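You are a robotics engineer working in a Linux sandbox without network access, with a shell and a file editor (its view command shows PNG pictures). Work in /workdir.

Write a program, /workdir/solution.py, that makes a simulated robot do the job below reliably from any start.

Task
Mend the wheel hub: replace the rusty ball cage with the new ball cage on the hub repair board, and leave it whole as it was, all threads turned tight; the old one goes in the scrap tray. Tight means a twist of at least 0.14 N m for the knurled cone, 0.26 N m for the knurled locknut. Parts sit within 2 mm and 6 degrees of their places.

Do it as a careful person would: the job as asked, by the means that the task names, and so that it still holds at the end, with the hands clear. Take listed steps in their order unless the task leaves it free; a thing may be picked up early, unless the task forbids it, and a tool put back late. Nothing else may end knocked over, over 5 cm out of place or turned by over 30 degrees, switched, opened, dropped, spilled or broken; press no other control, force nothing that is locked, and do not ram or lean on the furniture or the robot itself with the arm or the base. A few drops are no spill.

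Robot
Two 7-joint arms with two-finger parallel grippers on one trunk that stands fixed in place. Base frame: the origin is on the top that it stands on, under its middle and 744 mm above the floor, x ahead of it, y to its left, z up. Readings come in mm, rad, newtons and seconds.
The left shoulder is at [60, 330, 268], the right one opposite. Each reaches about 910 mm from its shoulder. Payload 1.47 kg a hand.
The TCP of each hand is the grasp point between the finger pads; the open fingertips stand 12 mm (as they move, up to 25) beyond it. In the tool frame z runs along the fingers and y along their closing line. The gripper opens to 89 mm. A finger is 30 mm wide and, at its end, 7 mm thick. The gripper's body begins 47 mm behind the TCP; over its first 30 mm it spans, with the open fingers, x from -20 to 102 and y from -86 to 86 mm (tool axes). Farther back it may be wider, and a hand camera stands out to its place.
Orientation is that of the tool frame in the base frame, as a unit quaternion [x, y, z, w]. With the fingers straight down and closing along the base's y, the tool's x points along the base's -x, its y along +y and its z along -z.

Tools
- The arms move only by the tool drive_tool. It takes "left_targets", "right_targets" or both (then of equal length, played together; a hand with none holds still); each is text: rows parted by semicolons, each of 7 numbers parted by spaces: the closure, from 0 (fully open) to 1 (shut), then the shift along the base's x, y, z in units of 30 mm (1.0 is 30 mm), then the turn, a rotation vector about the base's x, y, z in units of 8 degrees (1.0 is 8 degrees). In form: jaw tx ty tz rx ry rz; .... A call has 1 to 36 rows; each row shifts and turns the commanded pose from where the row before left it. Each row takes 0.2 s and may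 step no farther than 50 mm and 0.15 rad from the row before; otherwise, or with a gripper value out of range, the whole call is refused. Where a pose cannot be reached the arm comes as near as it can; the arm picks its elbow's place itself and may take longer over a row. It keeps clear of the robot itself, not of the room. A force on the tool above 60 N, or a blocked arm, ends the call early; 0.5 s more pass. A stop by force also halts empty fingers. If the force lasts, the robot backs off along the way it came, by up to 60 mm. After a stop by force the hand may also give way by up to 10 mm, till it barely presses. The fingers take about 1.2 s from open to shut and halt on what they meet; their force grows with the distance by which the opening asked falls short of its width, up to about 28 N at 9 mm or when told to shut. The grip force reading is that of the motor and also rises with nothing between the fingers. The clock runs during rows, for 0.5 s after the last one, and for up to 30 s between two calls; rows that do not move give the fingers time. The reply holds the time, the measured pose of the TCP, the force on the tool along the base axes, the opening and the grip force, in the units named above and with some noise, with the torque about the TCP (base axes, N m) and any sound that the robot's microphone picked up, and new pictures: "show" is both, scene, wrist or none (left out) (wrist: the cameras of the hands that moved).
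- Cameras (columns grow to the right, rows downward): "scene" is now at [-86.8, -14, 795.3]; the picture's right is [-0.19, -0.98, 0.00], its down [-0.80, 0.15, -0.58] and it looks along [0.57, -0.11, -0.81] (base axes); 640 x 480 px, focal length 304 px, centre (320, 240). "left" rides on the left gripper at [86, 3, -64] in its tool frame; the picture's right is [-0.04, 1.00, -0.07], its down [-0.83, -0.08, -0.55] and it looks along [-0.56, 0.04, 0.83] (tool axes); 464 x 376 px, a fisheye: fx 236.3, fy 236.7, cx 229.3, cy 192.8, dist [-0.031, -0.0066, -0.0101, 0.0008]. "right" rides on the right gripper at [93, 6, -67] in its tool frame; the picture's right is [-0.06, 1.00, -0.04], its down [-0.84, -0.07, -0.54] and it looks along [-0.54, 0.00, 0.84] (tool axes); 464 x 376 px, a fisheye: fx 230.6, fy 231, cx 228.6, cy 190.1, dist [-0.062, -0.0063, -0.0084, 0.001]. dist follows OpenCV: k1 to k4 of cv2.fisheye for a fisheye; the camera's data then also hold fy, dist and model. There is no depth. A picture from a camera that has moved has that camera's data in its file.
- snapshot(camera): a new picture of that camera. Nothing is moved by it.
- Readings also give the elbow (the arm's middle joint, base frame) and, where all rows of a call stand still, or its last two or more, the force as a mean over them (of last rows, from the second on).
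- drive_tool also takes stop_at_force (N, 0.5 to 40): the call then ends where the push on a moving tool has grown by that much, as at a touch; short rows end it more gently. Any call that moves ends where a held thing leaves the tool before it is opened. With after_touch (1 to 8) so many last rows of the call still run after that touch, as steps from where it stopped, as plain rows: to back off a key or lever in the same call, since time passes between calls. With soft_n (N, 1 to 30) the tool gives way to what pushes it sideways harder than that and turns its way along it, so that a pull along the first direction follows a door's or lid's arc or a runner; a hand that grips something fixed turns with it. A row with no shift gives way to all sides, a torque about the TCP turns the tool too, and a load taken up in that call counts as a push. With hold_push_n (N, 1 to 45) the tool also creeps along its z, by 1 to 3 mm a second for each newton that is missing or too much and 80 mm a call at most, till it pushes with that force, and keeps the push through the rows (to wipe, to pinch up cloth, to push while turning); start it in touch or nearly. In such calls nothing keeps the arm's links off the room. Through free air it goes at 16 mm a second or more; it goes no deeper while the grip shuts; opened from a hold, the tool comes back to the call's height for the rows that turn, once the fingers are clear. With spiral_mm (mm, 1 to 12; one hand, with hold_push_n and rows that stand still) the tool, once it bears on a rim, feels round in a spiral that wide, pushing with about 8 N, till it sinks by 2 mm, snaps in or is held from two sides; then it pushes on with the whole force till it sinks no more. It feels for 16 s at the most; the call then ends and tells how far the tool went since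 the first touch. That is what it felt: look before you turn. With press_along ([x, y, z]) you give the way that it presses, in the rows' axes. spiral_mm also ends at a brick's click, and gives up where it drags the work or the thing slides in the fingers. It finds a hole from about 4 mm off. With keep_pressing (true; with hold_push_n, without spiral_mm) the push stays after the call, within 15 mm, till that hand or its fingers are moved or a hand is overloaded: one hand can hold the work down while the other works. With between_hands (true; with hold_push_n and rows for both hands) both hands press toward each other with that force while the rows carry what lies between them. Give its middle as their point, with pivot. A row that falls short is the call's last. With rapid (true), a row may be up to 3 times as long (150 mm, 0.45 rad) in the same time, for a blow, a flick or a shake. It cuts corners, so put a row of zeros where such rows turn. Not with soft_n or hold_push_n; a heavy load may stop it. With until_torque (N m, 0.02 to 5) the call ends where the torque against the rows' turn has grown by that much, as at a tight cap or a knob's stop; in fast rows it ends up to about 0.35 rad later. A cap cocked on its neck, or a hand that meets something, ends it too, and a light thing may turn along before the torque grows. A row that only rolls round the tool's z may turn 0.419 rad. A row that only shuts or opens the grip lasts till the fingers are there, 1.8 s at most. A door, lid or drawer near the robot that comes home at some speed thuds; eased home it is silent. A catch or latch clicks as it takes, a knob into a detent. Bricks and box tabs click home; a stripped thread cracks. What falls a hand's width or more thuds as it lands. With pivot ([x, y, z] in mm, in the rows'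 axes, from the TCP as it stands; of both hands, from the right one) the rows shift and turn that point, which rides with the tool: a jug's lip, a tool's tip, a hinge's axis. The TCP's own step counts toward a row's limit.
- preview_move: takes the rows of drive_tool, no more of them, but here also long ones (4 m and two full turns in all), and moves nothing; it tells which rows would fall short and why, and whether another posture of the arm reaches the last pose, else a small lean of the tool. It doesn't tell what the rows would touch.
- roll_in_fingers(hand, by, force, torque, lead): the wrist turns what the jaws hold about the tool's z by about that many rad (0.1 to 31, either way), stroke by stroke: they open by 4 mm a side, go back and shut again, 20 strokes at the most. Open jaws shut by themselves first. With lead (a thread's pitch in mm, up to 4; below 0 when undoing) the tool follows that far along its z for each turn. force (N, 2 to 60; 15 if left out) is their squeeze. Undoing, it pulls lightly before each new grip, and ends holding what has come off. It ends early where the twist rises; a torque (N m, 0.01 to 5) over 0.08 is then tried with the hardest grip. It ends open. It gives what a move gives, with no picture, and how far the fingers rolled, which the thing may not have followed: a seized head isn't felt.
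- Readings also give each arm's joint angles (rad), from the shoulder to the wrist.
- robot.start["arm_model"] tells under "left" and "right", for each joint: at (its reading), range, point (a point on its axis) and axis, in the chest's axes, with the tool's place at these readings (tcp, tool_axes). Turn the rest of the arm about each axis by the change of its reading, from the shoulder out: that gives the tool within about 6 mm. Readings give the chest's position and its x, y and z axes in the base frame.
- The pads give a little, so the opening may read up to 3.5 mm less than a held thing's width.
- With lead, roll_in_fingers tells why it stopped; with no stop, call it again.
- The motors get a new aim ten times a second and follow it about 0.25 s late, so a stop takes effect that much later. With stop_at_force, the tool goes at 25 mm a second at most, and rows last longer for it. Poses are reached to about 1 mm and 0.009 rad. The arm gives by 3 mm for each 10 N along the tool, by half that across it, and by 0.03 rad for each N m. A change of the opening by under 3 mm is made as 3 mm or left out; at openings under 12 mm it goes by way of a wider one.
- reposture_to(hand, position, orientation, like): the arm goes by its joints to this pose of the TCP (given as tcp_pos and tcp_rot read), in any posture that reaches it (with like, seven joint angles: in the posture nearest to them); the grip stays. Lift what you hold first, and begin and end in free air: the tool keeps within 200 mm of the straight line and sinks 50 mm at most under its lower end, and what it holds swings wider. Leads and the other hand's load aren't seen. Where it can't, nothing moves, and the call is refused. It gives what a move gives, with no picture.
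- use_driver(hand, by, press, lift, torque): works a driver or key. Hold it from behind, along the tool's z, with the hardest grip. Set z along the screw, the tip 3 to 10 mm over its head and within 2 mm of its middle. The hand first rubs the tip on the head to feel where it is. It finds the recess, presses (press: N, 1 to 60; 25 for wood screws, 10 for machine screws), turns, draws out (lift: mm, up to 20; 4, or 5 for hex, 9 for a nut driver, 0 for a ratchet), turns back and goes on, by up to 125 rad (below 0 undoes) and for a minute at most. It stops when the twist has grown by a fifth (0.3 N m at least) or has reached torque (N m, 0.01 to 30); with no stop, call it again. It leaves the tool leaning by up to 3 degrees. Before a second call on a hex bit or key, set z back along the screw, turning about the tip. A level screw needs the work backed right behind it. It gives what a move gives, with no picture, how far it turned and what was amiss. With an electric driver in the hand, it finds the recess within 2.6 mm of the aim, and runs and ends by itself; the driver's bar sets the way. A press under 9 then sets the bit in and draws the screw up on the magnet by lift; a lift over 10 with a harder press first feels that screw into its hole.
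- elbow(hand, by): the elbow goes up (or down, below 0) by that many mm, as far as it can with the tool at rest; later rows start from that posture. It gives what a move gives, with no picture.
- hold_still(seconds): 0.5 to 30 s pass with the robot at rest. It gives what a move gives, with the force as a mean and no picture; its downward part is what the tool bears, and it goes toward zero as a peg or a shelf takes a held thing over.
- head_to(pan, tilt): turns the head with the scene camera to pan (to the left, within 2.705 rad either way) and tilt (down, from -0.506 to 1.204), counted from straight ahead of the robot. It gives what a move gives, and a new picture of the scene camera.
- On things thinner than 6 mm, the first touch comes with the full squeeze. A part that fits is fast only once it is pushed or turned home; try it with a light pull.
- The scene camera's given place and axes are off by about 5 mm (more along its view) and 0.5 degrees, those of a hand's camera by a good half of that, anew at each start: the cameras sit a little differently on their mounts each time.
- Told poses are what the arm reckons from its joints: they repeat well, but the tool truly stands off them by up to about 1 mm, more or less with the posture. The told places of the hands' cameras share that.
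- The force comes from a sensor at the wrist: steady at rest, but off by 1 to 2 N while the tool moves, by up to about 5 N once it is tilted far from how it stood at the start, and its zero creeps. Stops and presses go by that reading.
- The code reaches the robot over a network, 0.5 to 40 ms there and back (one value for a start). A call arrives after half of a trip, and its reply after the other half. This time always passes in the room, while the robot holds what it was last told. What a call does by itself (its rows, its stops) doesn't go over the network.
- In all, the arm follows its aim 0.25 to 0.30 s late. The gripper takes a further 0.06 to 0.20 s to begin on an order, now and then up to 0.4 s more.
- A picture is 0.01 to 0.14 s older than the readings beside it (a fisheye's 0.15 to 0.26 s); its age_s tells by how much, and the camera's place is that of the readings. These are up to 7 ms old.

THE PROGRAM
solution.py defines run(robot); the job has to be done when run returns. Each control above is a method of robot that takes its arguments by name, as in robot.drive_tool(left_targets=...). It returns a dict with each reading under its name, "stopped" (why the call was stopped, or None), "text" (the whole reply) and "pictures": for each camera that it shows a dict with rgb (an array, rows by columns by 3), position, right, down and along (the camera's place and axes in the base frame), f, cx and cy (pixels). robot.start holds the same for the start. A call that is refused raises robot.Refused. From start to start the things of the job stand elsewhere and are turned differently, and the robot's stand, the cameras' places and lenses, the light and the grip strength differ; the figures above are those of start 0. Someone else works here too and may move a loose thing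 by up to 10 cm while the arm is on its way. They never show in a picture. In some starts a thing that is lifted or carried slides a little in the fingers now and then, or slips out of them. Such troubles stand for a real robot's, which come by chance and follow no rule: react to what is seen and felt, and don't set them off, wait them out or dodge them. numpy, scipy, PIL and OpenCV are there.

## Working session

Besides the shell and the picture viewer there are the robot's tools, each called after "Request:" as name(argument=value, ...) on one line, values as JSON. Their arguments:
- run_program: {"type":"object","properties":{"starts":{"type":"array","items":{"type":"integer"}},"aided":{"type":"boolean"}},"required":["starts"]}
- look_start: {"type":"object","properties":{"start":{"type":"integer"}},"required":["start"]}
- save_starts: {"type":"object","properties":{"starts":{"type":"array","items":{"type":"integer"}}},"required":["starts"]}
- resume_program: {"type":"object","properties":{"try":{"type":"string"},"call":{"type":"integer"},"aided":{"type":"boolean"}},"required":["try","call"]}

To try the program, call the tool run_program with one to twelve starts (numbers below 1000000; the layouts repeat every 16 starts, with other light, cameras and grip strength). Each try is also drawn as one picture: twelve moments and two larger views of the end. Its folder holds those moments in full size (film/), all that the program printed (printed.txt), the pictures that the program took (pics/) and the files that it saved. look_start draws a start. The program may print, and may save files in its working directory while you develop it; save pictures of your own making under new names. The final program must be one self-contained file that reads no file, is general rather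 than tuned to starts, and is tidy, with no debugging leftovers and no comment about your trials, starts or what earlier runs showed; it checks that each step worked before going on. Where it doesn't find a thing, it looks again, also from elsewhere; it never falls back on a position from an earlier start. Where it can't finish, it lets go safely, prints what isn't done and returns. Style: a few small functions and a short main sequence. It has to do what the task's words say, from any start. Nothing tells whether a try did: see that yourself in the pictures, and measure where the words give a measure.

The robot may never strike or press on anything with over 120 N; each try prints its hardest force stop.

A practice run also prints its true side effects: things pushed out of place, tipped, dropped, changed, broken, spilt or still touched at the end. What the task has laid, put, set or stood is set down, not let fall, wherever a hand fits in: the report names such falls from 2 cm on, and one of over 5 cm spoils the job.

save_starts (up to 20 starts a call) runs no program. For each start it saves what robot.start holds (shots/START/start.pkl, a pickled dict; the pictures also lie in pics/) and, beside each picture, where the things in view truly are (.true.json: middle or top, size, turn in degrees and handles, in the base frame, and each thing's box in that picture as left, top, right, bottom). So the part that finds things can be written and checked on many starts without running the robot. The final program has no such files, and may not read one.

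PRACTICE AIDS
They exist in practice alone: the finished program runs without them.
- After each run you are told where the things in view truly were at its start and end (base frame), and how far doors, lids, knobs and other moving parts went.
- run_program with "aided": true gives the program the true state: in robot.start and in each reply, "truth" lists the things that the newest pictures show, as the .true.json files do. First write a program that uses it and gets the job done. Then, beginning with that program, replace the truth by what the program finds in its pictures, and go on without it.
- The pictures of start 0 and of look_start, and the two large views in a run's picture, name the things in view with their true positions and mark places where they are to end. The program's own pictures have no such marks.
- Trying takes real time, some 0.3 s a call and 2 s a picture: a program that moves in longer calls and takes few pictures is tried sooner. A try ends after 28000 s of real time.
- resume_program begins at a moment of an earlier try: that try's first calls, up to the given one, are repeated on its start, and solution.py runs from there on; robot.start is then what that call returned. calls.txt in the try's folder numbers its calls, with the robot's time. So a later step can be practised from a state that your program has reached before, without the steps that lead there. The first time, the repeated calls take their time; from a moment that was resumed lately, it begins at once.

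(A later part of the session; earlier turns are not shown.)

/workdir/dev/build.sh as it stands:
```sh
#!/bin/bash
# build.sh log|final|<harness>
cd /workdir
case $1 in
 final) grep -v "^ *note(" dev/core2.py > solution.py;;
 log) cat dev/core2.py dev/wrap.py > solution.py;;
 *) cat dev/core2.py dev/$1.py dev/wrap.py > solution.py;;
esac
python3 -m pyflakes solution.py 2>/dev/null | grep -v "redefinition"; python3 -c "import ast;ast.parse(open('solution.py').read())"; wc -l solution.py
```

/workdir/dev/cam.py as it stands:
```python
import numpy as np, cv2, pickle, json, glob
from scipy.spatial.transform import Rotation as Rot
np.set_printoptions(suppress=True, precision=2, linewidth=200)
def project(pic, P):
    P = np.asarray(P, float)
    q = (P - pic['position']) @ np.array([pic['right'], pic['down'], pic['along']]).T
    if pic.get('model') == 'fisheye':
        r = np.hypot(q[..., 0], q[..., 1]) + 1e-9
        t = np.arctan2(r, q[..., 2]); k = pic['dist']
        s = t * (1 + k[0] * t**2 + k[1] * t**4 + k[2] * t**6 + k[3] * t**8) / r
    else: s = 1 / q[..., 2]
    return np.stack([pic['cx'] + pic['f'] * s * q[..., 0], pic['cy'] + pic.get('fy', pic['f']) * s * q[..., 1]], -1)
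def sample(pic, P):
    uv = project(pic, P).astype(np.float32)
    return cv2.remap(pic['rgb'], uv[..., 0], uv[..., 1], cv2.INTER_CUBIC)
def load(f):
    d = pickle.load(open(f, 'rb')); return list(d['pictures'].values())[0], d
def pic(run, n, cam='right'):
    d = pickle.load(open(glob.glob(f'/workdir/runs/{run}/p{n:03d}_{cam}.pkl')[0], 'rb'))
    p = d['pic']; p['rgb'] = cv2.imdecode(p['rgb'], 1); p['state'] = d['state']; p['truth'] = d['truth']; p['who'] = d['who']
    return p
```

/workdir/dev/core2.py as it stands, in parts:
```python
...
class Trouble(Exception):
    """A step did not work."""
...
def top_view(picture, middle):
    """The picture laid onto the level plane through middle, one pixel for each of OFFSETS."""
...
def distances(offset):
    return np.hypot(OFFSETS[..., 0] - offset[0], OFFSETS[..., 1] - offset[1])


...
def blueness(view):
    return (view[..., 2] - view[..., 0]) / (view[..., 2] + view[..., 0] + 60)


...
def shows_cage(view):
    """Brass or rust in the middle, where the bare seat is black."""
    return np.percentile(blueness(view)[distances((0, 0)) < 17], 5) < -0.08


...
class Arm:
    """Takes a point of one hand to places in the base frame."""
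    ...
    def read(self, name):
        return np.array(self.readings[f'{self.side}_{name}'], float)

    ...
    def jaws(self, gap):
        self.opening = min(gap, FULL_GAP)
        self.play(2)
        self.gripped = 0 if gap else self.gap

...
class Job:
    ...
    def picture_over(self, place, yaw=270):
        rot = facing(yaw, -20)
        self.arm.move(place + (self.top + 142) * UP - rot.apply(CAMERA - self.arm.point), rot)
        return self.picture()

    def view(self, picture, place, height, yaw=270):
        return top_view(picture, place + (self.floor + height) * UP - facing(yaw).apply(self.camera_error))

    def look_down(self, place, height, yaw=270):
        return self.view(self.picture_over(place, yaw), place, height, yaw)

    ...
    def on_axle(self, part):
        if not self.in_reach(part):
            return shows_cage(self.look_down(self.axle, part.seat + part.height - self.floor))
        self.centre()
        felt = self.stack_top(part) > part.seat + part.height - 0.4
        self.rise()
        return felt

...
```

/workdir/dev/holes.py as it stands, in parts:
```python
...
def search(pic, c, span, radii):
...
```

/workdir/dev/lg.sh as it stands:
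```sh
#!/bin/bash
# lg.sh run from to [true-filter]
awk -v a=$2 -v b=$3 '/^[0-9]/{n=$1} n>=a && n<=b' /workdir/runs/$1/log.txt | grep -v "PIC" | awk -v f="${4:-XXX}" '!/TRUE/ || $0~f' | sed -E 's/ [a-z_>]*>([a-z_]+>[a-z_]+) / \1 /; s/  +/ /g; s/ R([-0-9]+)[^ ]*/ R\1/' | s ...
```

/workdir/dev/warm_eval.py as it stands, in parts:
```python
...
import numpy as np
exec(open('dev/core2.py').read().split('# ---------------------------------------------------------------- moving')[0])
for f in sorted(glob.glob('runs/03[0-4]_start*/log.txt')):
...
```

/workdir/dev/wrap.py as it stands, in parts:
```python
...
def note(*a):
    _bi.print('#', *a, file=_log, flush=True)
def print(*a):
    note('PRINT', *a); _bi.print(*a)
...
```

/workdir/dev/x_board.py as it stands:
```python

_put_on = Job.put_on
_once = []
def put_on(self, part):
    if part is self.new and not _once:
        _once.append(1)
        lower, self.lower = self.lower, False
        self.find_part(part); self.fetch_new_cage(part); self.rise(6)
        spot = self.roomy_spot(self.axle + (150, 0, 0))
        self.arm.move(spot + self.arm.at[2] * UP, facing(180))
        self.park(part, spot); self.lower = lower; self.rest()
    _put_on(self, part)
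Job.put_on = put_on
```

View /tmp/v.png

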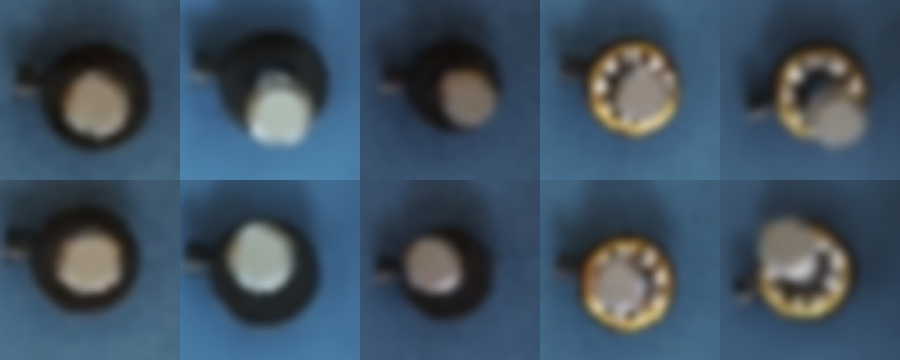

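```bash
cd /workdir && python3 - <<'E'
s=open('dev/core2.py').read()
old='''            return shows_cage(self.look_down(self.axle, part.seat + part.height - self.floor))
'''
new='''            aslant = self.picture_over(self.axle + (150, 0, 0))
            return shows_cage(self.view(aslant, self.axle, part.seat + part.height - self.floor))
'''
assert old in s
open('dev/core2.py','w').write(s.replace(old,new))
E
cat > /tmp/t.py <<'E'
import sys,re,glob; sys.path.insert(0,'dev')
from cam import pic
exec(open('dev/core2.py').read().split('# ---------------------------------------------------------------- moving')[0])
OFFSETS=OFFSETS[270:331,270:331]
R={1:[],2:[],3:[]}
for f in sorted(glob.glob('runs/03[0-4]_start*/log.txt')):
    r=f.split('/')[1]; L=open(f).read()
    if not 'grip_lower_cage' in L: continue
    fl,sc=map(float,re.search(r'FLOOR (\S+) (\S+)',L).groups()); st=0
    for l in L.split('\n'):
        m=re.match(r'# AXLE \[ *(\S+) +(\S+)',l)
        if m: ax=np.array([float(m[1]),float(m[2]),fl+52.3*sc])
        if 'RUST' in l: st=1
        if 'grip_lower_cage' in l: st=2
        if 'SLIDE new' in l: st=3
        if 'SLIDE hub' in l: break
        if st and ' PIC ' in l and 'picture_over' in l:
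            p=pic(r,int(l.split()[0])); d=p['position']-ax
            if 100<d[0]<230 and abs(d[1])<100:
                R[st].append((round(float(np.percentile(blueness(top_view(p,ax))[distances((0,0))<17],5)),2),r[-3:],int(l.split()[0])))
for k,v in R.items(): v.sort(); print(k,len(v),v[:3],v[-3:])
E
python3 /tmp/t.py
```

```text
1 22 [(-0.28, '142', 284), (-0.27, '153', 314), (-0.26, '131', 332)] [(-0.19, '152', 344), (-0.18, '151', 296), (-0.18, '170', 290)]
2 141 [(-0.05, '160', 485), (-0.05, '160', 512), (-0.05, '160', 555)] [(0.06, '145', 377), (0.07, '152', 371), (0.07, '152', 389)]
3 20 [(-0.22, '161', 472), (-0.22, '161', 478), (-0.22, '161', 590)] [(-0.19, '161', 847), (-0.17, '143', 666), (-0.17, '143', 688)]
```

```bash
cd /workdir && sed -i 's/< 17\], 5) < -0.08/< 17], 5) < -0.11/' dev/core2.py && grep -n "17\], 5" dev/core2.py && cat dev/x_board.py > dev/x_axle.py && cat >> dev/x_axle.py <<'E'

import traceback as _t2
_feel = Arm.feel
_done = set()
def feel(self, to, force=3.0, step=1.5):
    names = [x.name for x in _t2.extract_stack()]
    key = 'old' if names[-3:-1] == ['scrap', 'lift'] else 'new' if names[-2] == 'slide_on' and self.at[2] - to[2] > 50 and self.gap < 35 else None
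    if key and key not in _done:
        _done.add(key)
        _feel(self, self.at + (0.3 if key == 'old' else 0.8) * (to - self.at), force, step)
        held = self.gripped
        self.jaws(self.gap + 8); self.jaws(0); self.gripped = held
        note('DROP', key, self.at)
        if key == 'old' or self.at[1] < -230:
            raise Trouble('practice drop ' + key)
        return True
    return _feel(self, to, force, step)
Arm.feel = feel
E
dev/build.sh x_axle
```

```text
141:    return np.percentile(blueness(view)[distances((0, 0)) < 17], 5) < -0.11
1002 solution.py
```

Request:
run_program(starts=[177,183,185,176], aided=true)

```text
start 177: the program ran to its end; ended at 1252 s after 849 calls; force stops 1, the hardest at 60 N; side effects: none; picture: runs/035_start177/film.png
truly, at the start (base frame, mm): ball cage middle [508.0, -258.0, 22.0], turned 173.0 degrees; hub shell middle [320.0, -238.0, 86.0], turned -13.0 degrees; ball cage middle [320.0, -238.0, 119.0], turned -13.0 degrees; knurled cone middle [320.0, -238.0, 124.0], turned -13.0 degrees; knurled locknut middle [320.0, -238.0, 142.0], turned -13.0 degrees; overhaul scrap top [495.0, -128.0, 12.0], turned -177.0 degrees; wheel hub leaflet middle [319.0, 87.0, 126.0], turned 4.0 degrees; axle stand middle [320.0, -238.0, 80.0], turned -13.0 degrees; scrap tray middle [495.0, -128.0, 22.0], turned -177.0 degrees; hub repair board middle [369.0, -217.0, 20.0], turned 1.0 degrees
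truly, at the end (base frame, mm): ball cage middle [436.0, -193.0, 12.0], turned -133.0 degrees; hub shell middle [292.0, -137.0, 42.0], turned -12.0 degrees; ball cage middle [292.0, -137.0, 75.0], turned -12.0 degrees; axle spacer middle [458.0, -318.0, 12.0], turned -11.0 degrees; knurled cone middle [461.0, -263.0, 15.0], turned 153.0 degrees; knurled locknut middle [419.0, -289.0, 12.0], turned 147.0 degrees; rusty ball cage middle [503.0, -129.0, 16.0], turned 56.0 degrees; overhaul scrap top [505.0, -127.0, 12.0], turned -172.0 degrees; axle stand middle [318.0, -241.0, 80.0], turned -13.0 degrees; wheel hub leaflet middle [319.0, 87.0, 126.0], turned 4.0 degrees; hub repair board middle [370.0, -219.0, 20.0], turned 1.0 degrees; scrap tray middle [505.0, -127.0, 22.0], turned -172.0 degrees
Trouble: practice drop old.
Trouble: the fingers do not get hold of the new cage.
Trouble: the fingers do not get hold of the new cage.
Trouble: the fingers do not get hold of the new cage.
Trouble: the fingers do not get hold of the new cage.
Trouble: the new cage has left the fingers.
Not done: put on the new cage, and the steps after that.

start 183: the program ran to its end; ended at 1194 s after 786 calls; force stops 0; side effects: none; picture: runs/035_start183/film.png
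truly, at the start (base frame, mm): ball cage middle [564.0, -197.0, 20.0], turned 5.0 degrees; hub shell middle [351.0, -202.0, 94.0], turned -7.0 degrees; ball cage middle [351.0, -202.0, 130.0], turned -7.0 degrees; axle spacer middle [351.0, -202.0, 147.0], turned -7.0 degrees; knurled cone middle [351.0, -202.0, 136.0], turned -7.0 degrees; knurled locknut middle [351.0, -202.0, 157.0], turned 75.0 degrees; overhaul scrap top [550.0, -111.0, 10.0], turned 34.0 degrees; wheel hub leaflet middle [389.0, 134.0, 119.0], turned 19.0 degrees; axle stand middle [351.0, -202.0, 86.0], turned -7.0 degrees; hub repair board middle [425.0, -165.0, 18.0], turned 5.0 degrees; scrap tray middle [550.0, -111.0, 21.0], turned 34.0 degrees
truly, at the end (base frame, mm): ball cage middle [353.0, -206.0, 57.0], turned 50.0 degrees; hub shell middle [353.0, -206.0, 94.0], turned -8.0 degrees; ball cage middle [353.0, -206.0, 130.0], turned -8.0 degrees; knurled cone middle [353.0, -206.0, 136.0], turned 93.0 degrees; knurled locknut middle [353.0, -206.0, 156.0], turned 69.0 degrees; rusty ball cage middle [552.0, -113.0, 14.0], turned 58.0 degrees; overhaul scrap top [551.0, -114.0, 10.0], turned 34.0 degrees; axle stand middle [353.0, -206.0, 86.0], turned -7.0 degrees; wheel hub leaflet middle [389.0, 134.0, 119.0], turned 19.0 degrees; hub repair board middle [426.0, -168.0, 18.0], turned 5.0 degrees; scrap tray middle [551.0, -114.0, 21.0], turned 34.0 degrees
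Trouble: practice drop old.
The cone took a twist of 0.24 N m.
The locknut took a twist of 0.33 N m.
The hub is together again.

start 185: the program ran to its end; ended at 1541 s after 1032 calls; force stops 0; side effects: none; picture: runs/035_start185/film.png
truly, at the start (base frame, mm): ball cage middle [539.0, -189.0, 22.0], turned 7.0 degrees; hub shell middle [342.0, -173.0, 93.0], turned 9.0 degrees; ball cage middle [342.0, -173.0, 128.0], turned 9.0 degrees; knurled cone middle [342.0, -173.0, 134.0], turned 9.0 degrees; knurled locknut middle [342.0, -173.0, 153.0], turned 9.0 degrees; overhaul scrap top [522.0, -84.0, 13.0], turned 121.0 degrees; wheel hub leaflet middle [316.0, 143.0, 121.0], turned 20.0 degrees; axle stand middle [342.0, -173.0, 86.0], turned 9.0 degrees; hub repair board middle [403.0, -162.0, 20.0], turned 7.0 degrees; scrap tray middle [522.0, -84.0, 23.0], turned 121.0 degrees
truly, at the end (base frame, mm): ball cage middle [346.0, -183.0, 58.0], turned 42.0 degrees; hub shell middle [346.0, -183.0, 93.0], turned 11.0 degrees; knurled cone middle [346.0, -183.0, 134.0], turned 84.0 degrees; knurled locknut middle [346.0, -183.0, 153.0], turned -17.0 degrees; rusty ball cage middle [522.0, -88.0, 17.0], turned 79.0 degrees; overhaul scrap top [525.0, -89.0, 13.0], turned 122.0 degrees; wheel hub leaflet middle [316.0, 143.0, 121.0], turned 20.0 degrees; axle stand middle [346.0, -183.0, 86.0], turned 10.0 degrees; hub repair board middle [407.0, -169.0, 20.0], turned 7.0 degrees; scrap tray middle [525.0, -89.0, 23.0], turned 122.0 degrees
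Trouble: practice drop old.
The cone took a twist of 0.25 N m.
Trouble: stopped in row 7 (right hand): the held thing left the tool; the commanded pose is now the measured one.
The locknut took a twist of 0.34 N m.
The hub is together again.

start 176: the program ran to its end; ended at 1201 s after 773 calls; force stops 0; side effects: none; picture: runs/035_start176/film.png
truly, at the start (base frame, mm): ball cage middle [547.0, -259.0, 23.0], turned 1.0 degrees; hub shell middle [346.0, -234.0, 98.0], turned -12.0 degrees; ball cage middle [346.0, -234.0, 136.0], turned -12.0 degrees; axle spacer middle [346.0, -234.0, 153.0], turned -12.0 degrees; knurled cone middle [346.0, -234.0, 141.0], turned -12.0 degrees; knurled locknut middle [346.0, -234.0, 163.0], turned 59.0 degrees; overhaul scrap top [547.0, -112.0, 13.0], turned -173.0 degrees; scrap tray middle [547.0, -112.0, 22.0], turned -173.0 degrees; wheel hub leaflet middle [321.0, 121.0, 129.0], turned -10.0 degrees; hub repair board middle [401.0, -216.0, 21.0], turned 1.0 degrees; axle stand middle [346.0, -234.0, 90.0], turned -12.0 degrees; folded blue t-shirt middle [776.0, -7.0, 47.0]; folded blue t-shirt middle [774.0, -13.0, 26.0]; folded blue t-shirt middle [781.0, -7.0, 6.0]
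truly, at the end (base frame, mm): ball cage middle [348.0, -239.0, 61.0], turned 54.0 degrees; hub shell middle [348.0, -239.0, 98.0], turned -11.0 degrees; ball cage middle [348.0, -239.0, 136.0], turned -11.0 degrees; axle spacer middle [348.0, -240.0, 153.0], turned 63.0 degrees; knurled cone middle [348.0, -240.0, 141.0], turned 85.0 degrees; knurled locknut middle [348.0, -240.0, 162.0], turned -149.0 degrees; rusty ball cage middle [549.0, -113.0, 16.0], turned 60.0 degrees; overhaul scrap top [548.0, -116.0, 13.0], turned -173.0 degrees; axle stand middle [348.0, -240.0, 90.0], turned -11.0 degrees; wheel hub leaflet middle [321.0, 121.0, 129.0], turned -10.0 degrees; hub repair board middle [403.0, -221.0, 21.0], turned 2.0 degrees; scrap tray middle [548.0, -116.0, 22.0], turned -173.0 degrees
Trouble: practice drop old.
Trouble: practice drop new.
The cone took a twist of 0.31 N m.
The locknut took a twist of 0.38 N m.
The hub is together again.
```

```bash
cd /workdir; for s in 177 185; do echo == $s; awk '/^[0-9]/{n=$1} /^# (PEG|PRINT|STRAY|SLIDE new|LIES|DROP)/{print n, $0}' runs/035_start$s/log.txt | cut -c1-90; done; grep -n "60 N\|above 60" runs/035_start177/log.txt | cut -c1-300
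```

```text
== 177
351 # DROP old [ 322.03 -241.5    82.63]
351 # PRINT Trouble: practice drop old.
408 # PEG 16.2998518006916
453 # PEG 6.299901200494002
472 # PRINT Trouble: the fingers do not get hold of the new cage.
511 # PEG 6.2999012005927995
530 # PRINT Trouble: the fingers do not get hold of the new cage.
569 # STRAY 0.74 [ 435.83 -199.7     0.  ] 6
578 # LIES 270 24.3
582 # LIES 180 24.3
603 # PEG 6.499901199703611
622 # PRINT Trouble: the fingers do not get hold of the new cage.
661 # STRAY 0.75 [ 434.07 -191.73    0.  ] 6
670 # LIES 270 24.3
674 # LIES 180 24.3
695 # PEG 6.399851800741008
714 # PRINT Trouble: the fingers do not get hold of the new cage.
753 # STRAY 0.74 [ 435.01 -184.83    0.  ] 6
792 # STRAY 0.75 [ 431.01 -201.83    0.  ] 6
801 # LIES 270 24.3
805 # LIES 180 24.3
826 # PEG 6.599901200494006
845 # PRINT Trouble: the new cage has left the fingers.
849 # PRINT Not done: put on the new cage, and the steps after that.
== 185
351 # DROP old [ 343.64 -175.44   89.87]
351 # PRINT Trouble: practice drop old.
408 # PEG 16.399753004198946
453 # PEG 7.099555405384553
480 # DROP new [ 343.36 -175.82   80.26]
480 # SLIDE new cage to top -82.6 to seat 24.9
625 # PRINT The cone took a twist of 0.25 N m.
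656 # PRINT Trouble: stopped in row 7 (right hand): the held thing left the tool; the comm
716 # STRAY 0.74 [ 494.08 -264.48    0.  ] 6
752 # STRAY 0.74 [ 458.08 -166.48    0.  ] 6
761 # LIES 270 19.2
765 # LIES 180 8.1
797 # STRAY 0.69 [ 456.08 -185.48    0.  ] 6
833 # STRAY 0.73 [ 456.08 -166.48    0.  ] 6
842 # LIES 270 18.1
846 # LIES 180 18.1
1022 # PRINT The locknut took a twist of 0.34 N m.
1032 # PRINT The hub is together again.
1094:845 1244s put_on>put_on>bring>fetch_new_cage>feel>feel 432.9,-206,42.1 R109.8,-25.7,-0.3 F1.2,-1.4,3.8 T0 g0/23.1 saf=8 row 3: the force on the tool passed its limit at 60 N (the readings are from after the stop); the commanded pose is now the measured one
```

```bash
cd /workdir && dev/lg.sh 035_start177 466 472 "ball cage" 150; dev/lg.sh 035_start177 842 845 "ball cage" 150;  for s in 183 185 176; do grep -A3 "bring>fetch_new_cage " runs/035_start$s/log.txt | sed -E 's/ [a-z_>]*>([a-z_]+>[a-z_]+) / \1 /' | cut -c1-130; grep FLOOR runs/035_start$s/log.txt | cut -c1-40; done; grep FLOOR runs/035_start177/log.txt; grep -n "scrap tray" runs/035_start177/log.txt | head
```

```text
466 pinch>jaws 436.3,-213.3,33.9 R148 F0.3,-1,2.3 g24.3/27.5 
467 fetch_new_cage>jaws 436.3,-213.3,33.8 R148 F0.1,-0.6,0 g36.1/0 
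468 fetch_new_cage>move 436.2,-213.4,64.5 R148 F0,-0.5,0 g36.1/0 
469 fetch_new_cage>move 438.5,-218,60.1 R110 F0.3,-0.5,0.1 g36.1/0.2 
470 bring>fetch_new_cage 438.3,-218.1,37 R110 F0.3,-0.6,1.1 g36.1/0.1 row 10: TOUCH
471 fetch_new_cage>jaws 440,-219.1,41.5 R110 F0.2,-1.7,7.7 g0/21.4 
 ball cage 436 -208 12 tilt 0
472 check_grip>jaws 439.7,-219.2,41.5 R110 F0.4,-0.6,0.2 g31.9/0.1 
 ball cage 437 -207 12 tilt 0
# PRINT Trouble: the fingers do not get hold of the new cage.
842 fetch_new_cage>move 431.2,-205.5,59.4 R109 F0.3,-1,1.1 g36.1/0.1 
843 bring>fetch_new_cage 431.8,-205.6,37.4 R109 F0.1,-1.2,2 g36.1/0 row 9: TOUCH
844 fetch_new_cage>jaws 432.6,-206.3,38.3 R109 F0.4,-1.4,4.6 g23.2/27.4 
 ball cage 430 -200 12 tilt 1
845 feel>feel 432.9,-206,42.1 R109 F1.2,-1.4,3.8 g0/23.1 row 3: the force on the tool passed its limit at 60 N (the readings are from after the stop);
 ball cage 434 -195 12 tilt 0
# PRINT Trouble: the new cage has left the fingers.
434 651s bring>fetch_new_cage 503.7,-201.7,34.7 R110.1,-26,0.1 F-0.2,-0.6,0.2 T-0.03 g39.1/0.2 saf=3 row 9: TOUCH
435 652s fetch_new_cage>jaws 503.5,-202.1,35.6 R109.6,-26,-0 F0.8,-0.6,2.1 T-0.05 g26.9/28.1  
    TRUE ball cage 502 -197 10 yaw 50.0 tilt 0
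436 654s feel>feel 503.2,-202.4,49.7 R109.7,-26,-0 F0,-0.3,-0.5 T-0.03 g26.9/27.6 saf=8 
# FLOOR 6.0 1.0500003249996752 [-4.   1.
470 694s bring>fetch_new_cage 458.7,-148.6,38.3 R110.3,-26,-0.1 F-1.1,0.9,0.8 T-0.02 g38.1/0 saf=3 row 10: TOUCH
471 695s fetch_new_cage>jaws 458.7,-148.6,38.9 R110.3,-26.1,-0.1 F-0.4,1.1,2.3 T-0.02 g25.9/28.2  
    TRUE ball cage 456 -143 13 yaw 56.0 tilt 0
472 697s feel>feel 458.4,-149,52.9 R110.3,-26.1,-0 F-0.8,1,-0.1 T-0.02 g25.9/28.4 saf=8 
# FLOOR 9.400493994566052 1.007233917140
434 650s bring>fetch_new_cage 462.1,-206.2,37 R109.9,-26,0.2 F0,-0.2,0.7 T0.01 g39.5/0.1 saf=3 row 10: TOUCH
435 652s fetch_new_cage>jaws 462.1,-206.5,37.8 R109.9,-26,0.2 F0.6,0.5,2.7 T0.02 g27.7/28.4  
436 653s feel>feel 461.7,-206.9,51.8 R109.9,-26,0.2 F0.1,0,-0.4 T0 g27.7/28.1 saf=8 
    TRUE ball cage 460 -203 27 yaw 54.0 tilt 0
# FLOOR 8.400197597431237 1.073687135484
# FLOOR 8.300197599209593 0.9348684210513316 [-1.5  0.   0. ]
8:    TRUE scrap tray 495 -128 22 yaw -177.0 tilt 0
97:    TRUE scrap tray 495 -129 22 yaw -177.0 tilt 0
253:    TRUE scrap tray 495 -130 22 yaw -177.0 tilt 0
539:    TRUE scrap tray 496 -129 22 yaw -177.0 tilt 0
770:    TRUE scrap tray 497 -129 22 yaw -176.0 tilt 0
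812:    TRUE scrap tray 502 -129 22 yaw -173.0 tilt 0
828:    TRUE scrap tray 504 -128 22 yaw -172.0 tilt 0
941:    TRUE scrap tray 505 -127 22 yaw -172.0 tilt 0
```

View /workdir/runs/035_start185/film.png

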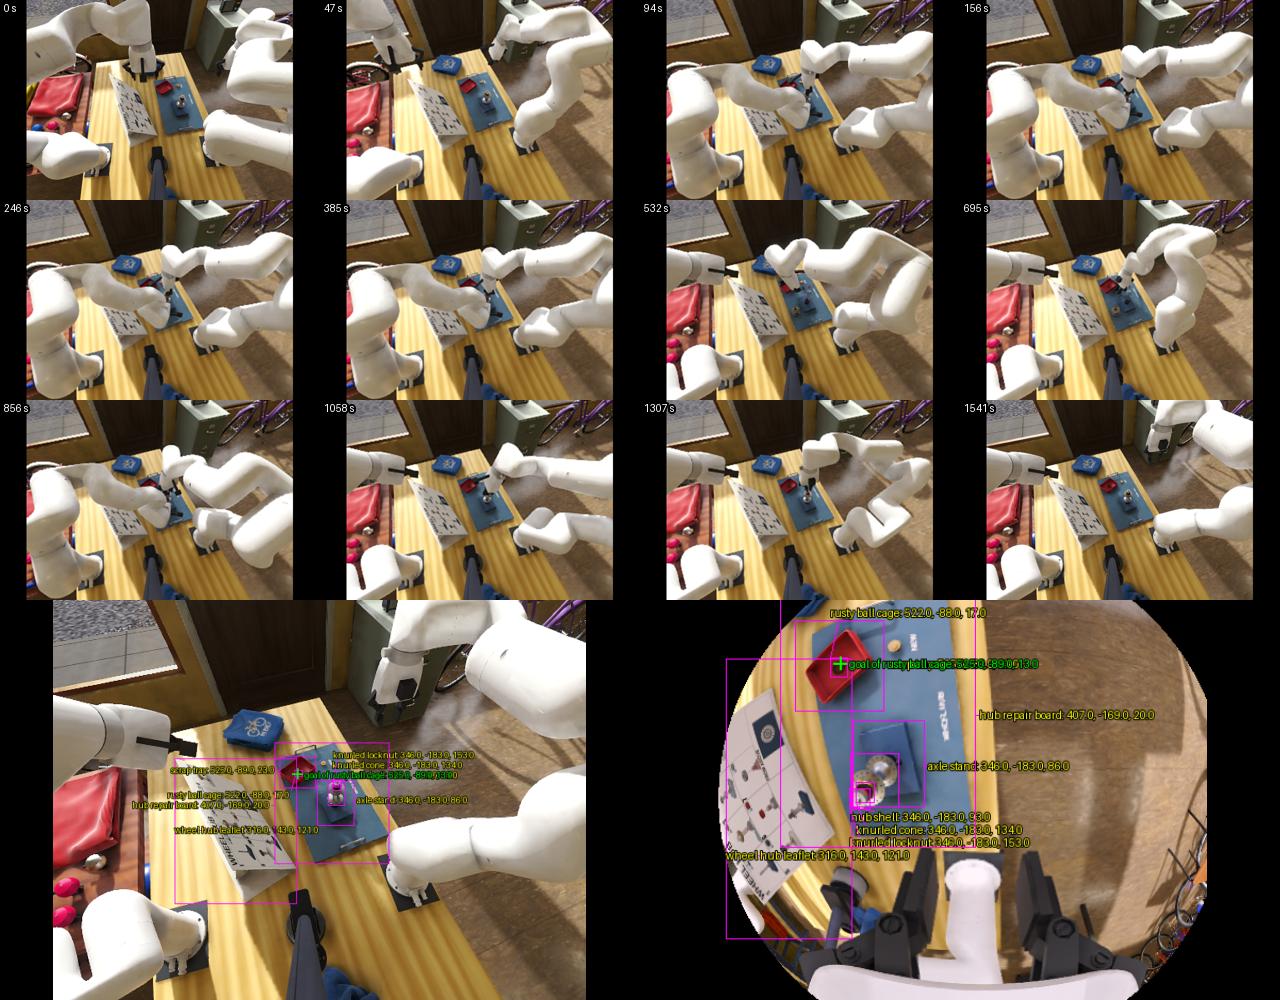

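```bash
cd /workdir && grep -H "RES" runs/0[12]*/log.txt | sed -E 's/runs\/|\/log.txt|# RES//g' | cut -c1-210 | tail -75
```

```text
027_start34: 32 3.5 19.2 16/8,3 15/8,5 g18.4 moved 0
027_start34: 32 2 18.4 13/7,2 10/9,3 g18.4 moved 0
027_start34: 40 7 18.4 12/7,0 13/9,0 g18.4 moved 0
027_start34: 40 5 18.4 8/8,9 8/10,7 g18.9 moved 1
027_start34: 40 3.5 23.1 9/3,1 11/6,4 g18.9 moved 0
027_start34: 40 2 18.4 14/5,7 4/4,5 g18.9 moved -1
027_start34: end sp44 co227 lo44 st18
027_start43: start -4
027_start43: 0 4 23.9 22/1,0 15/2,0 g23.7 moved 0
027_start43: 20 7 23.9 23/0,0 17/1,0 g25.2 moved 1
027_start43: 20 5 24.4 23/0,0 9/1,0 g25.2 moved 0
027_start43: 20 3.5 24.7 26/4,0 17/5,0 g25.2 moved 0
027_start43: 20 2 18.5 0/0,0 10/4,0 g17.9 moved 0
027_start43: 26 7 28.3 22/1,4 13/2,3 g24.7 moved 1
027_start43: 26 5 23.9 25/0,2 13/1,2 g24.7 moved 0
027_start43: 26 3.5 23.9 19/0,0 16/4,0 g24.7 moved 1
027_start43: 26 2 21.6 14/6,0 8/9,0 g19.5 moved 0
027_start43: 32 7 20.0 14/7,0 12/10,-1 g20 moved 1
027_start43: 32 5 28.9 10/7,6 16/9,5 g20 moved 2
027_start43: 32 3.5 21.3 15/7,4 15/9,2 g20 moved 1
027_start43: 32 2 20.0 17/5,1 15/9,0 g20 moved 0
027_start43: 40 7 20.0 13/5,-2 12/8,-5 g20 moved 1
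027_start43: 40 5 20.0 17/4,2 12/6,0 g20 moved 0
027_start43: 40 3.5 20.0 18/6,-3 13/8,-4 g20 moved 0
027_start43: 40 2 20.0 14/4,1 10/7,0 g20 moved 0
027_start43: end sp347 co347 lo342 st354
027_start44: start -82
027_start44: 0 4 22.0 9/0,0 13/3,0 g22.4 moved 0
027_start44: 20 7 23.2 10/3,2 5/0,2 g22.8 moved 1
027_start44: 20 5 23.2 5/1,0 -2/1,0 g22.8 moved 0
027_start44: 20 3.5 23.2 5/3,0 8/0,0 g22.8 moved 1
027_start44: 20 2 17.1 0/1,0 3/5,1 g16.3 moved 0
027_start44: 26 7 27.4 6/1,4 3/2,4 g22.4 moved 0
027_start44: 26 5 23.2 7/2,3 4/4,3 g22.4 moved 1
027_start44: 26 3.5 23.2 9/4,2 7/4,1 g23.2 moved 0
027_start44: 26 2 18.6 2/8,4 -4/3,0 g17.5 moved 0
027_start44: 32 7 18.6 6/7,4 0/8,2 g18.2 moved 0
027_start44: 32 5 27.4 7/8,6 2/9,5 g18.2 moved 0
027_start44: 32 3.5 18.2 4/7,3 1/8,2 g18.2 moved 0
027_start44: 32 2 18.2 1/7,3 -1/7,0 g18.2 moved 0
027_start44: 40 7 18.6 3/4,1 -3/7,0 g18.2 moved 0
027_start44: 40 5 18.6 -4/4,1 -1/8,0 g18.2 moved 1
027_start44: 40 3.5 18.6 1/4,5 -7/9,2 g18.2 moved 0
027_start44: 40 2 18.6 9/6,1 -5/8,0 g18.2 moved 0
027_start44: end sp279 co357 lo271 st357
028_start2: 0 16 23.2 11/0,0 11/0,2 14/0,0 11/0,0 g23.2 moved [0 0]
028_start2: 2 16 23.6 12/3,0 13/3,0 12/2,1 18/4,0 g23.2 moved [0 0]
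028_start2: 4 16 24.0 12/3,0 11/2,0 13/3,1 19/2,0 g23.6 moved [0 0]
028_start2: 8 16 25.2 5/5,3 12/3,1 12/3,1 18/4,2 g25.2 moved [0 0]
028_start2: 14 12 26.8 11/2,3 11/3,4 5/2,1 15/2,2 g26 moved [0 0]
028_start2: 20 10 28.0 7/4,4 11/5,6 16/1,5 8/0,6 g26.4 moved [0 0]
028_start2: 26 8 29.2 4/3,4 11/4,6 16/4,7 15/2,10 g26.4 moved [1 0]
028_start2: 32 7 30.0 6/7,6 11/3,7 6/6,17 11/2,18 g18.4 moved [0 0]
028_start2: 40 5 23.6 6/8,16 10/8,16 8/11,17 8/10,17 g18.8 moved [-1  0]
028_start2: 26 4 27.2 1/2,6 16/4,9 17/4,9 19/4,10 g22.4 moved [35 34]
028_start2: 14 7.5 26.0 12/3,3 20/4,2 6/3,4 10/5,10 g23.2 moved [0 0]
028_start2: end sp52 co234 lo52 st17
028_start34: 0 16 23.1 16/0,0 19/0,0 22/0,1 23/0,0 g23.1 moved [0 1]
028_start34: 2 16 23.6 21/3,0 15/0,0 24/2,1 28/4,0 g23.1 moved [0 0]
028_start34: 4 16 24.0 16/3,0 21/4,0 23/4,0 25/4,0 g23.6 moved [0 0]
028_start34: 8 16 25.2 17/4,3 18/2,1 20/2,0 21/1,1 g24.8 moved [1 0]
028_start34: 14 12 26.9 15/5,1 18/5,3 24/3,1 25/4,4 g26.4 moved [0 0]
028_start34: 20 10 28.1 14/4,3 19/7,5 21/4,3 21/3,4 g26.9 moved [0 0]
028_start34: 26 8 29.2 19/7,3 19/2,4 21/3,6 18/2,7 g26.9 moved [0 0]
028_start34: 32 7 29.9 17/7,4 18/5,6 20/4,8 11/4,16 g19.2 moved [1 1]
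028_start34: 40 5 23.6 14/14,11 22/11,15 21/11,15 21/10,14 g18.9 moved [23 24]
028_start34: 26 4 26.4 6/1,2 28/1,2 16/1,3 20/1,3 g22.4 moved [1 0]
028_start34: 14 7.5 25.7 22/3,3 15/4,2 16/5,8 24/3,7 g23.1 moved [1 1]
028_start34: end sp43 co226 lo44 st17
029_start33: gentle sp347 co347 lo11 st347 sp347 co346 lo341 st347 sum 9.7 max 0.18 p90 0.15; sp346 co346 lo332 st347 sum 21.9 max 0.24 p90 0.17; sp344 co345 lo325 st346 sum 35.4 max 0.28 p90 0.19;
029_start33: on 38 34 35 35 sp344 co345 lo323 st346
029_start33: loosen 16 26 29 25 28 27 26 26 19 18 21 18 sp345 co345 lo338 st346
029_start39: gentle sp352 co352 lo29 st353 sp351 co348 lo353 st353 sum 10.9 max 0.26 p90 0.19; sp350 co344 lo347 st352 sum 25.0 max 0.32 p90 0.24; sp349 co342 lo342 st352 sum 41.9 max 0.36 p90 0.25;
029_start39: on 46 32 43 43 sp349 co341 lo339 st351
029_start39: loosen 36 40 37 35 21 27 26 14 15 19 5 14 sp349 co342 lo355 st351
```

```bash
cd /workdir && grep -lE "crack" runs/*/log.txt | wc -l; dev/build.sh final; grep -nE "note\(|open\(|truth|pickle|start[0-9 ]|trial|run [0-9]" solution.py; python3 - <<'E'
import ast,re
s=open('/workdir/solution.py').read(); t=ast.parse(s)
names=[n.name for n in ast.walk(t) if isinstance(n,(ast.FunctionDef,ast.ClassDef))]+re.findall(r'\b[A-Z][A-Z_]{2,}\b',s)
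print('unused:',{n for n in names if len(re.findall(r'\b'+n+r'\b',s))<2})
print('longest:',sorted([(n.end_lineno-n.lineno+1,n.name) for n in ast.walk(t) if isinstance(n,ast.FunctionDef)])[-4:], max(map(len,s.split('\n'))))
E
grep -n "#" solution.py | cut -c1-170; cp solution.py dev/final_v1.py
```

```text
0
908 solution.py
unused: {'run', 'INTER_LINEAR', 'MORPH_OPEN', 'RETR_EXTERNAL', 'CHAIN_APPROX_SIMPLE', 'MORPH_CLOSE'}
longest: [(20, 'pick_up'), (22, 'rescue'), (27, 'scrap'), (28, 'survey')] 138
16:# Points of a hand, in its tool frame.
24:# Where the hands wait, and postures that leave the wrists room to turn.
27:LOOKOUTS = [(20, -40, 0), (120, -50, 0), (240, -40, 0), (240, 80, 0), (110, 90, 0), (-30, 80, 0)]  # from the axle
29:# Turning threads.
33:CREEP = 0.005  # what a thread gains in one step of slipping pads, as a share of their twist
35:# The hub's proportions, scaled by the height of the axle as touched.
50:    seat: float               # z of its foot in the whole hub
51:    hold: float               # fingertips above its foot in a grip
52:    twist: float = 0.0        # what counts as tight, for a threaded part
53:    place: np.ndarray = None  # where it lies; None while it is on the axle
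56:# ---------------------------------------------------------------- seeing
152:# ---------------------------------------------------------------- moving
241:# ---------------------------------------------------------------- the job
247:        self.floor, self.top, self.scale = 0.0, AXLE_HEIGHT + 45, 1.0  # safe guesses till they are touched
252:    # Finding things.
280:        if width > 40:  # a wide disc may reach the board's edge, and little else looks like it
370:    # Touching and gripping.
472:    # The left hand.
492:        for _ in range(2):  # give way sideways, so that the stand is pressed but not shoved
497:            for shift in ((0, 0, 6), (-4, 14, 19)):  # straight up first, so as not to drag it
503:    # Threads.
556:    # Carrying.
598:            if arm.at[2] - hold < (part.seat + slack if arm.loaded else self.top - 8):  # what slips out down there stays on
606:    # The steps.
670:        for _ in range(7):  # up if the rim stops the fingers, down if they pass over the cage
762:            if not self.in_reach(part) or self.seated(part):  # of a lower cage, the height of the shell on it tells
778:    # When a step fails.
```

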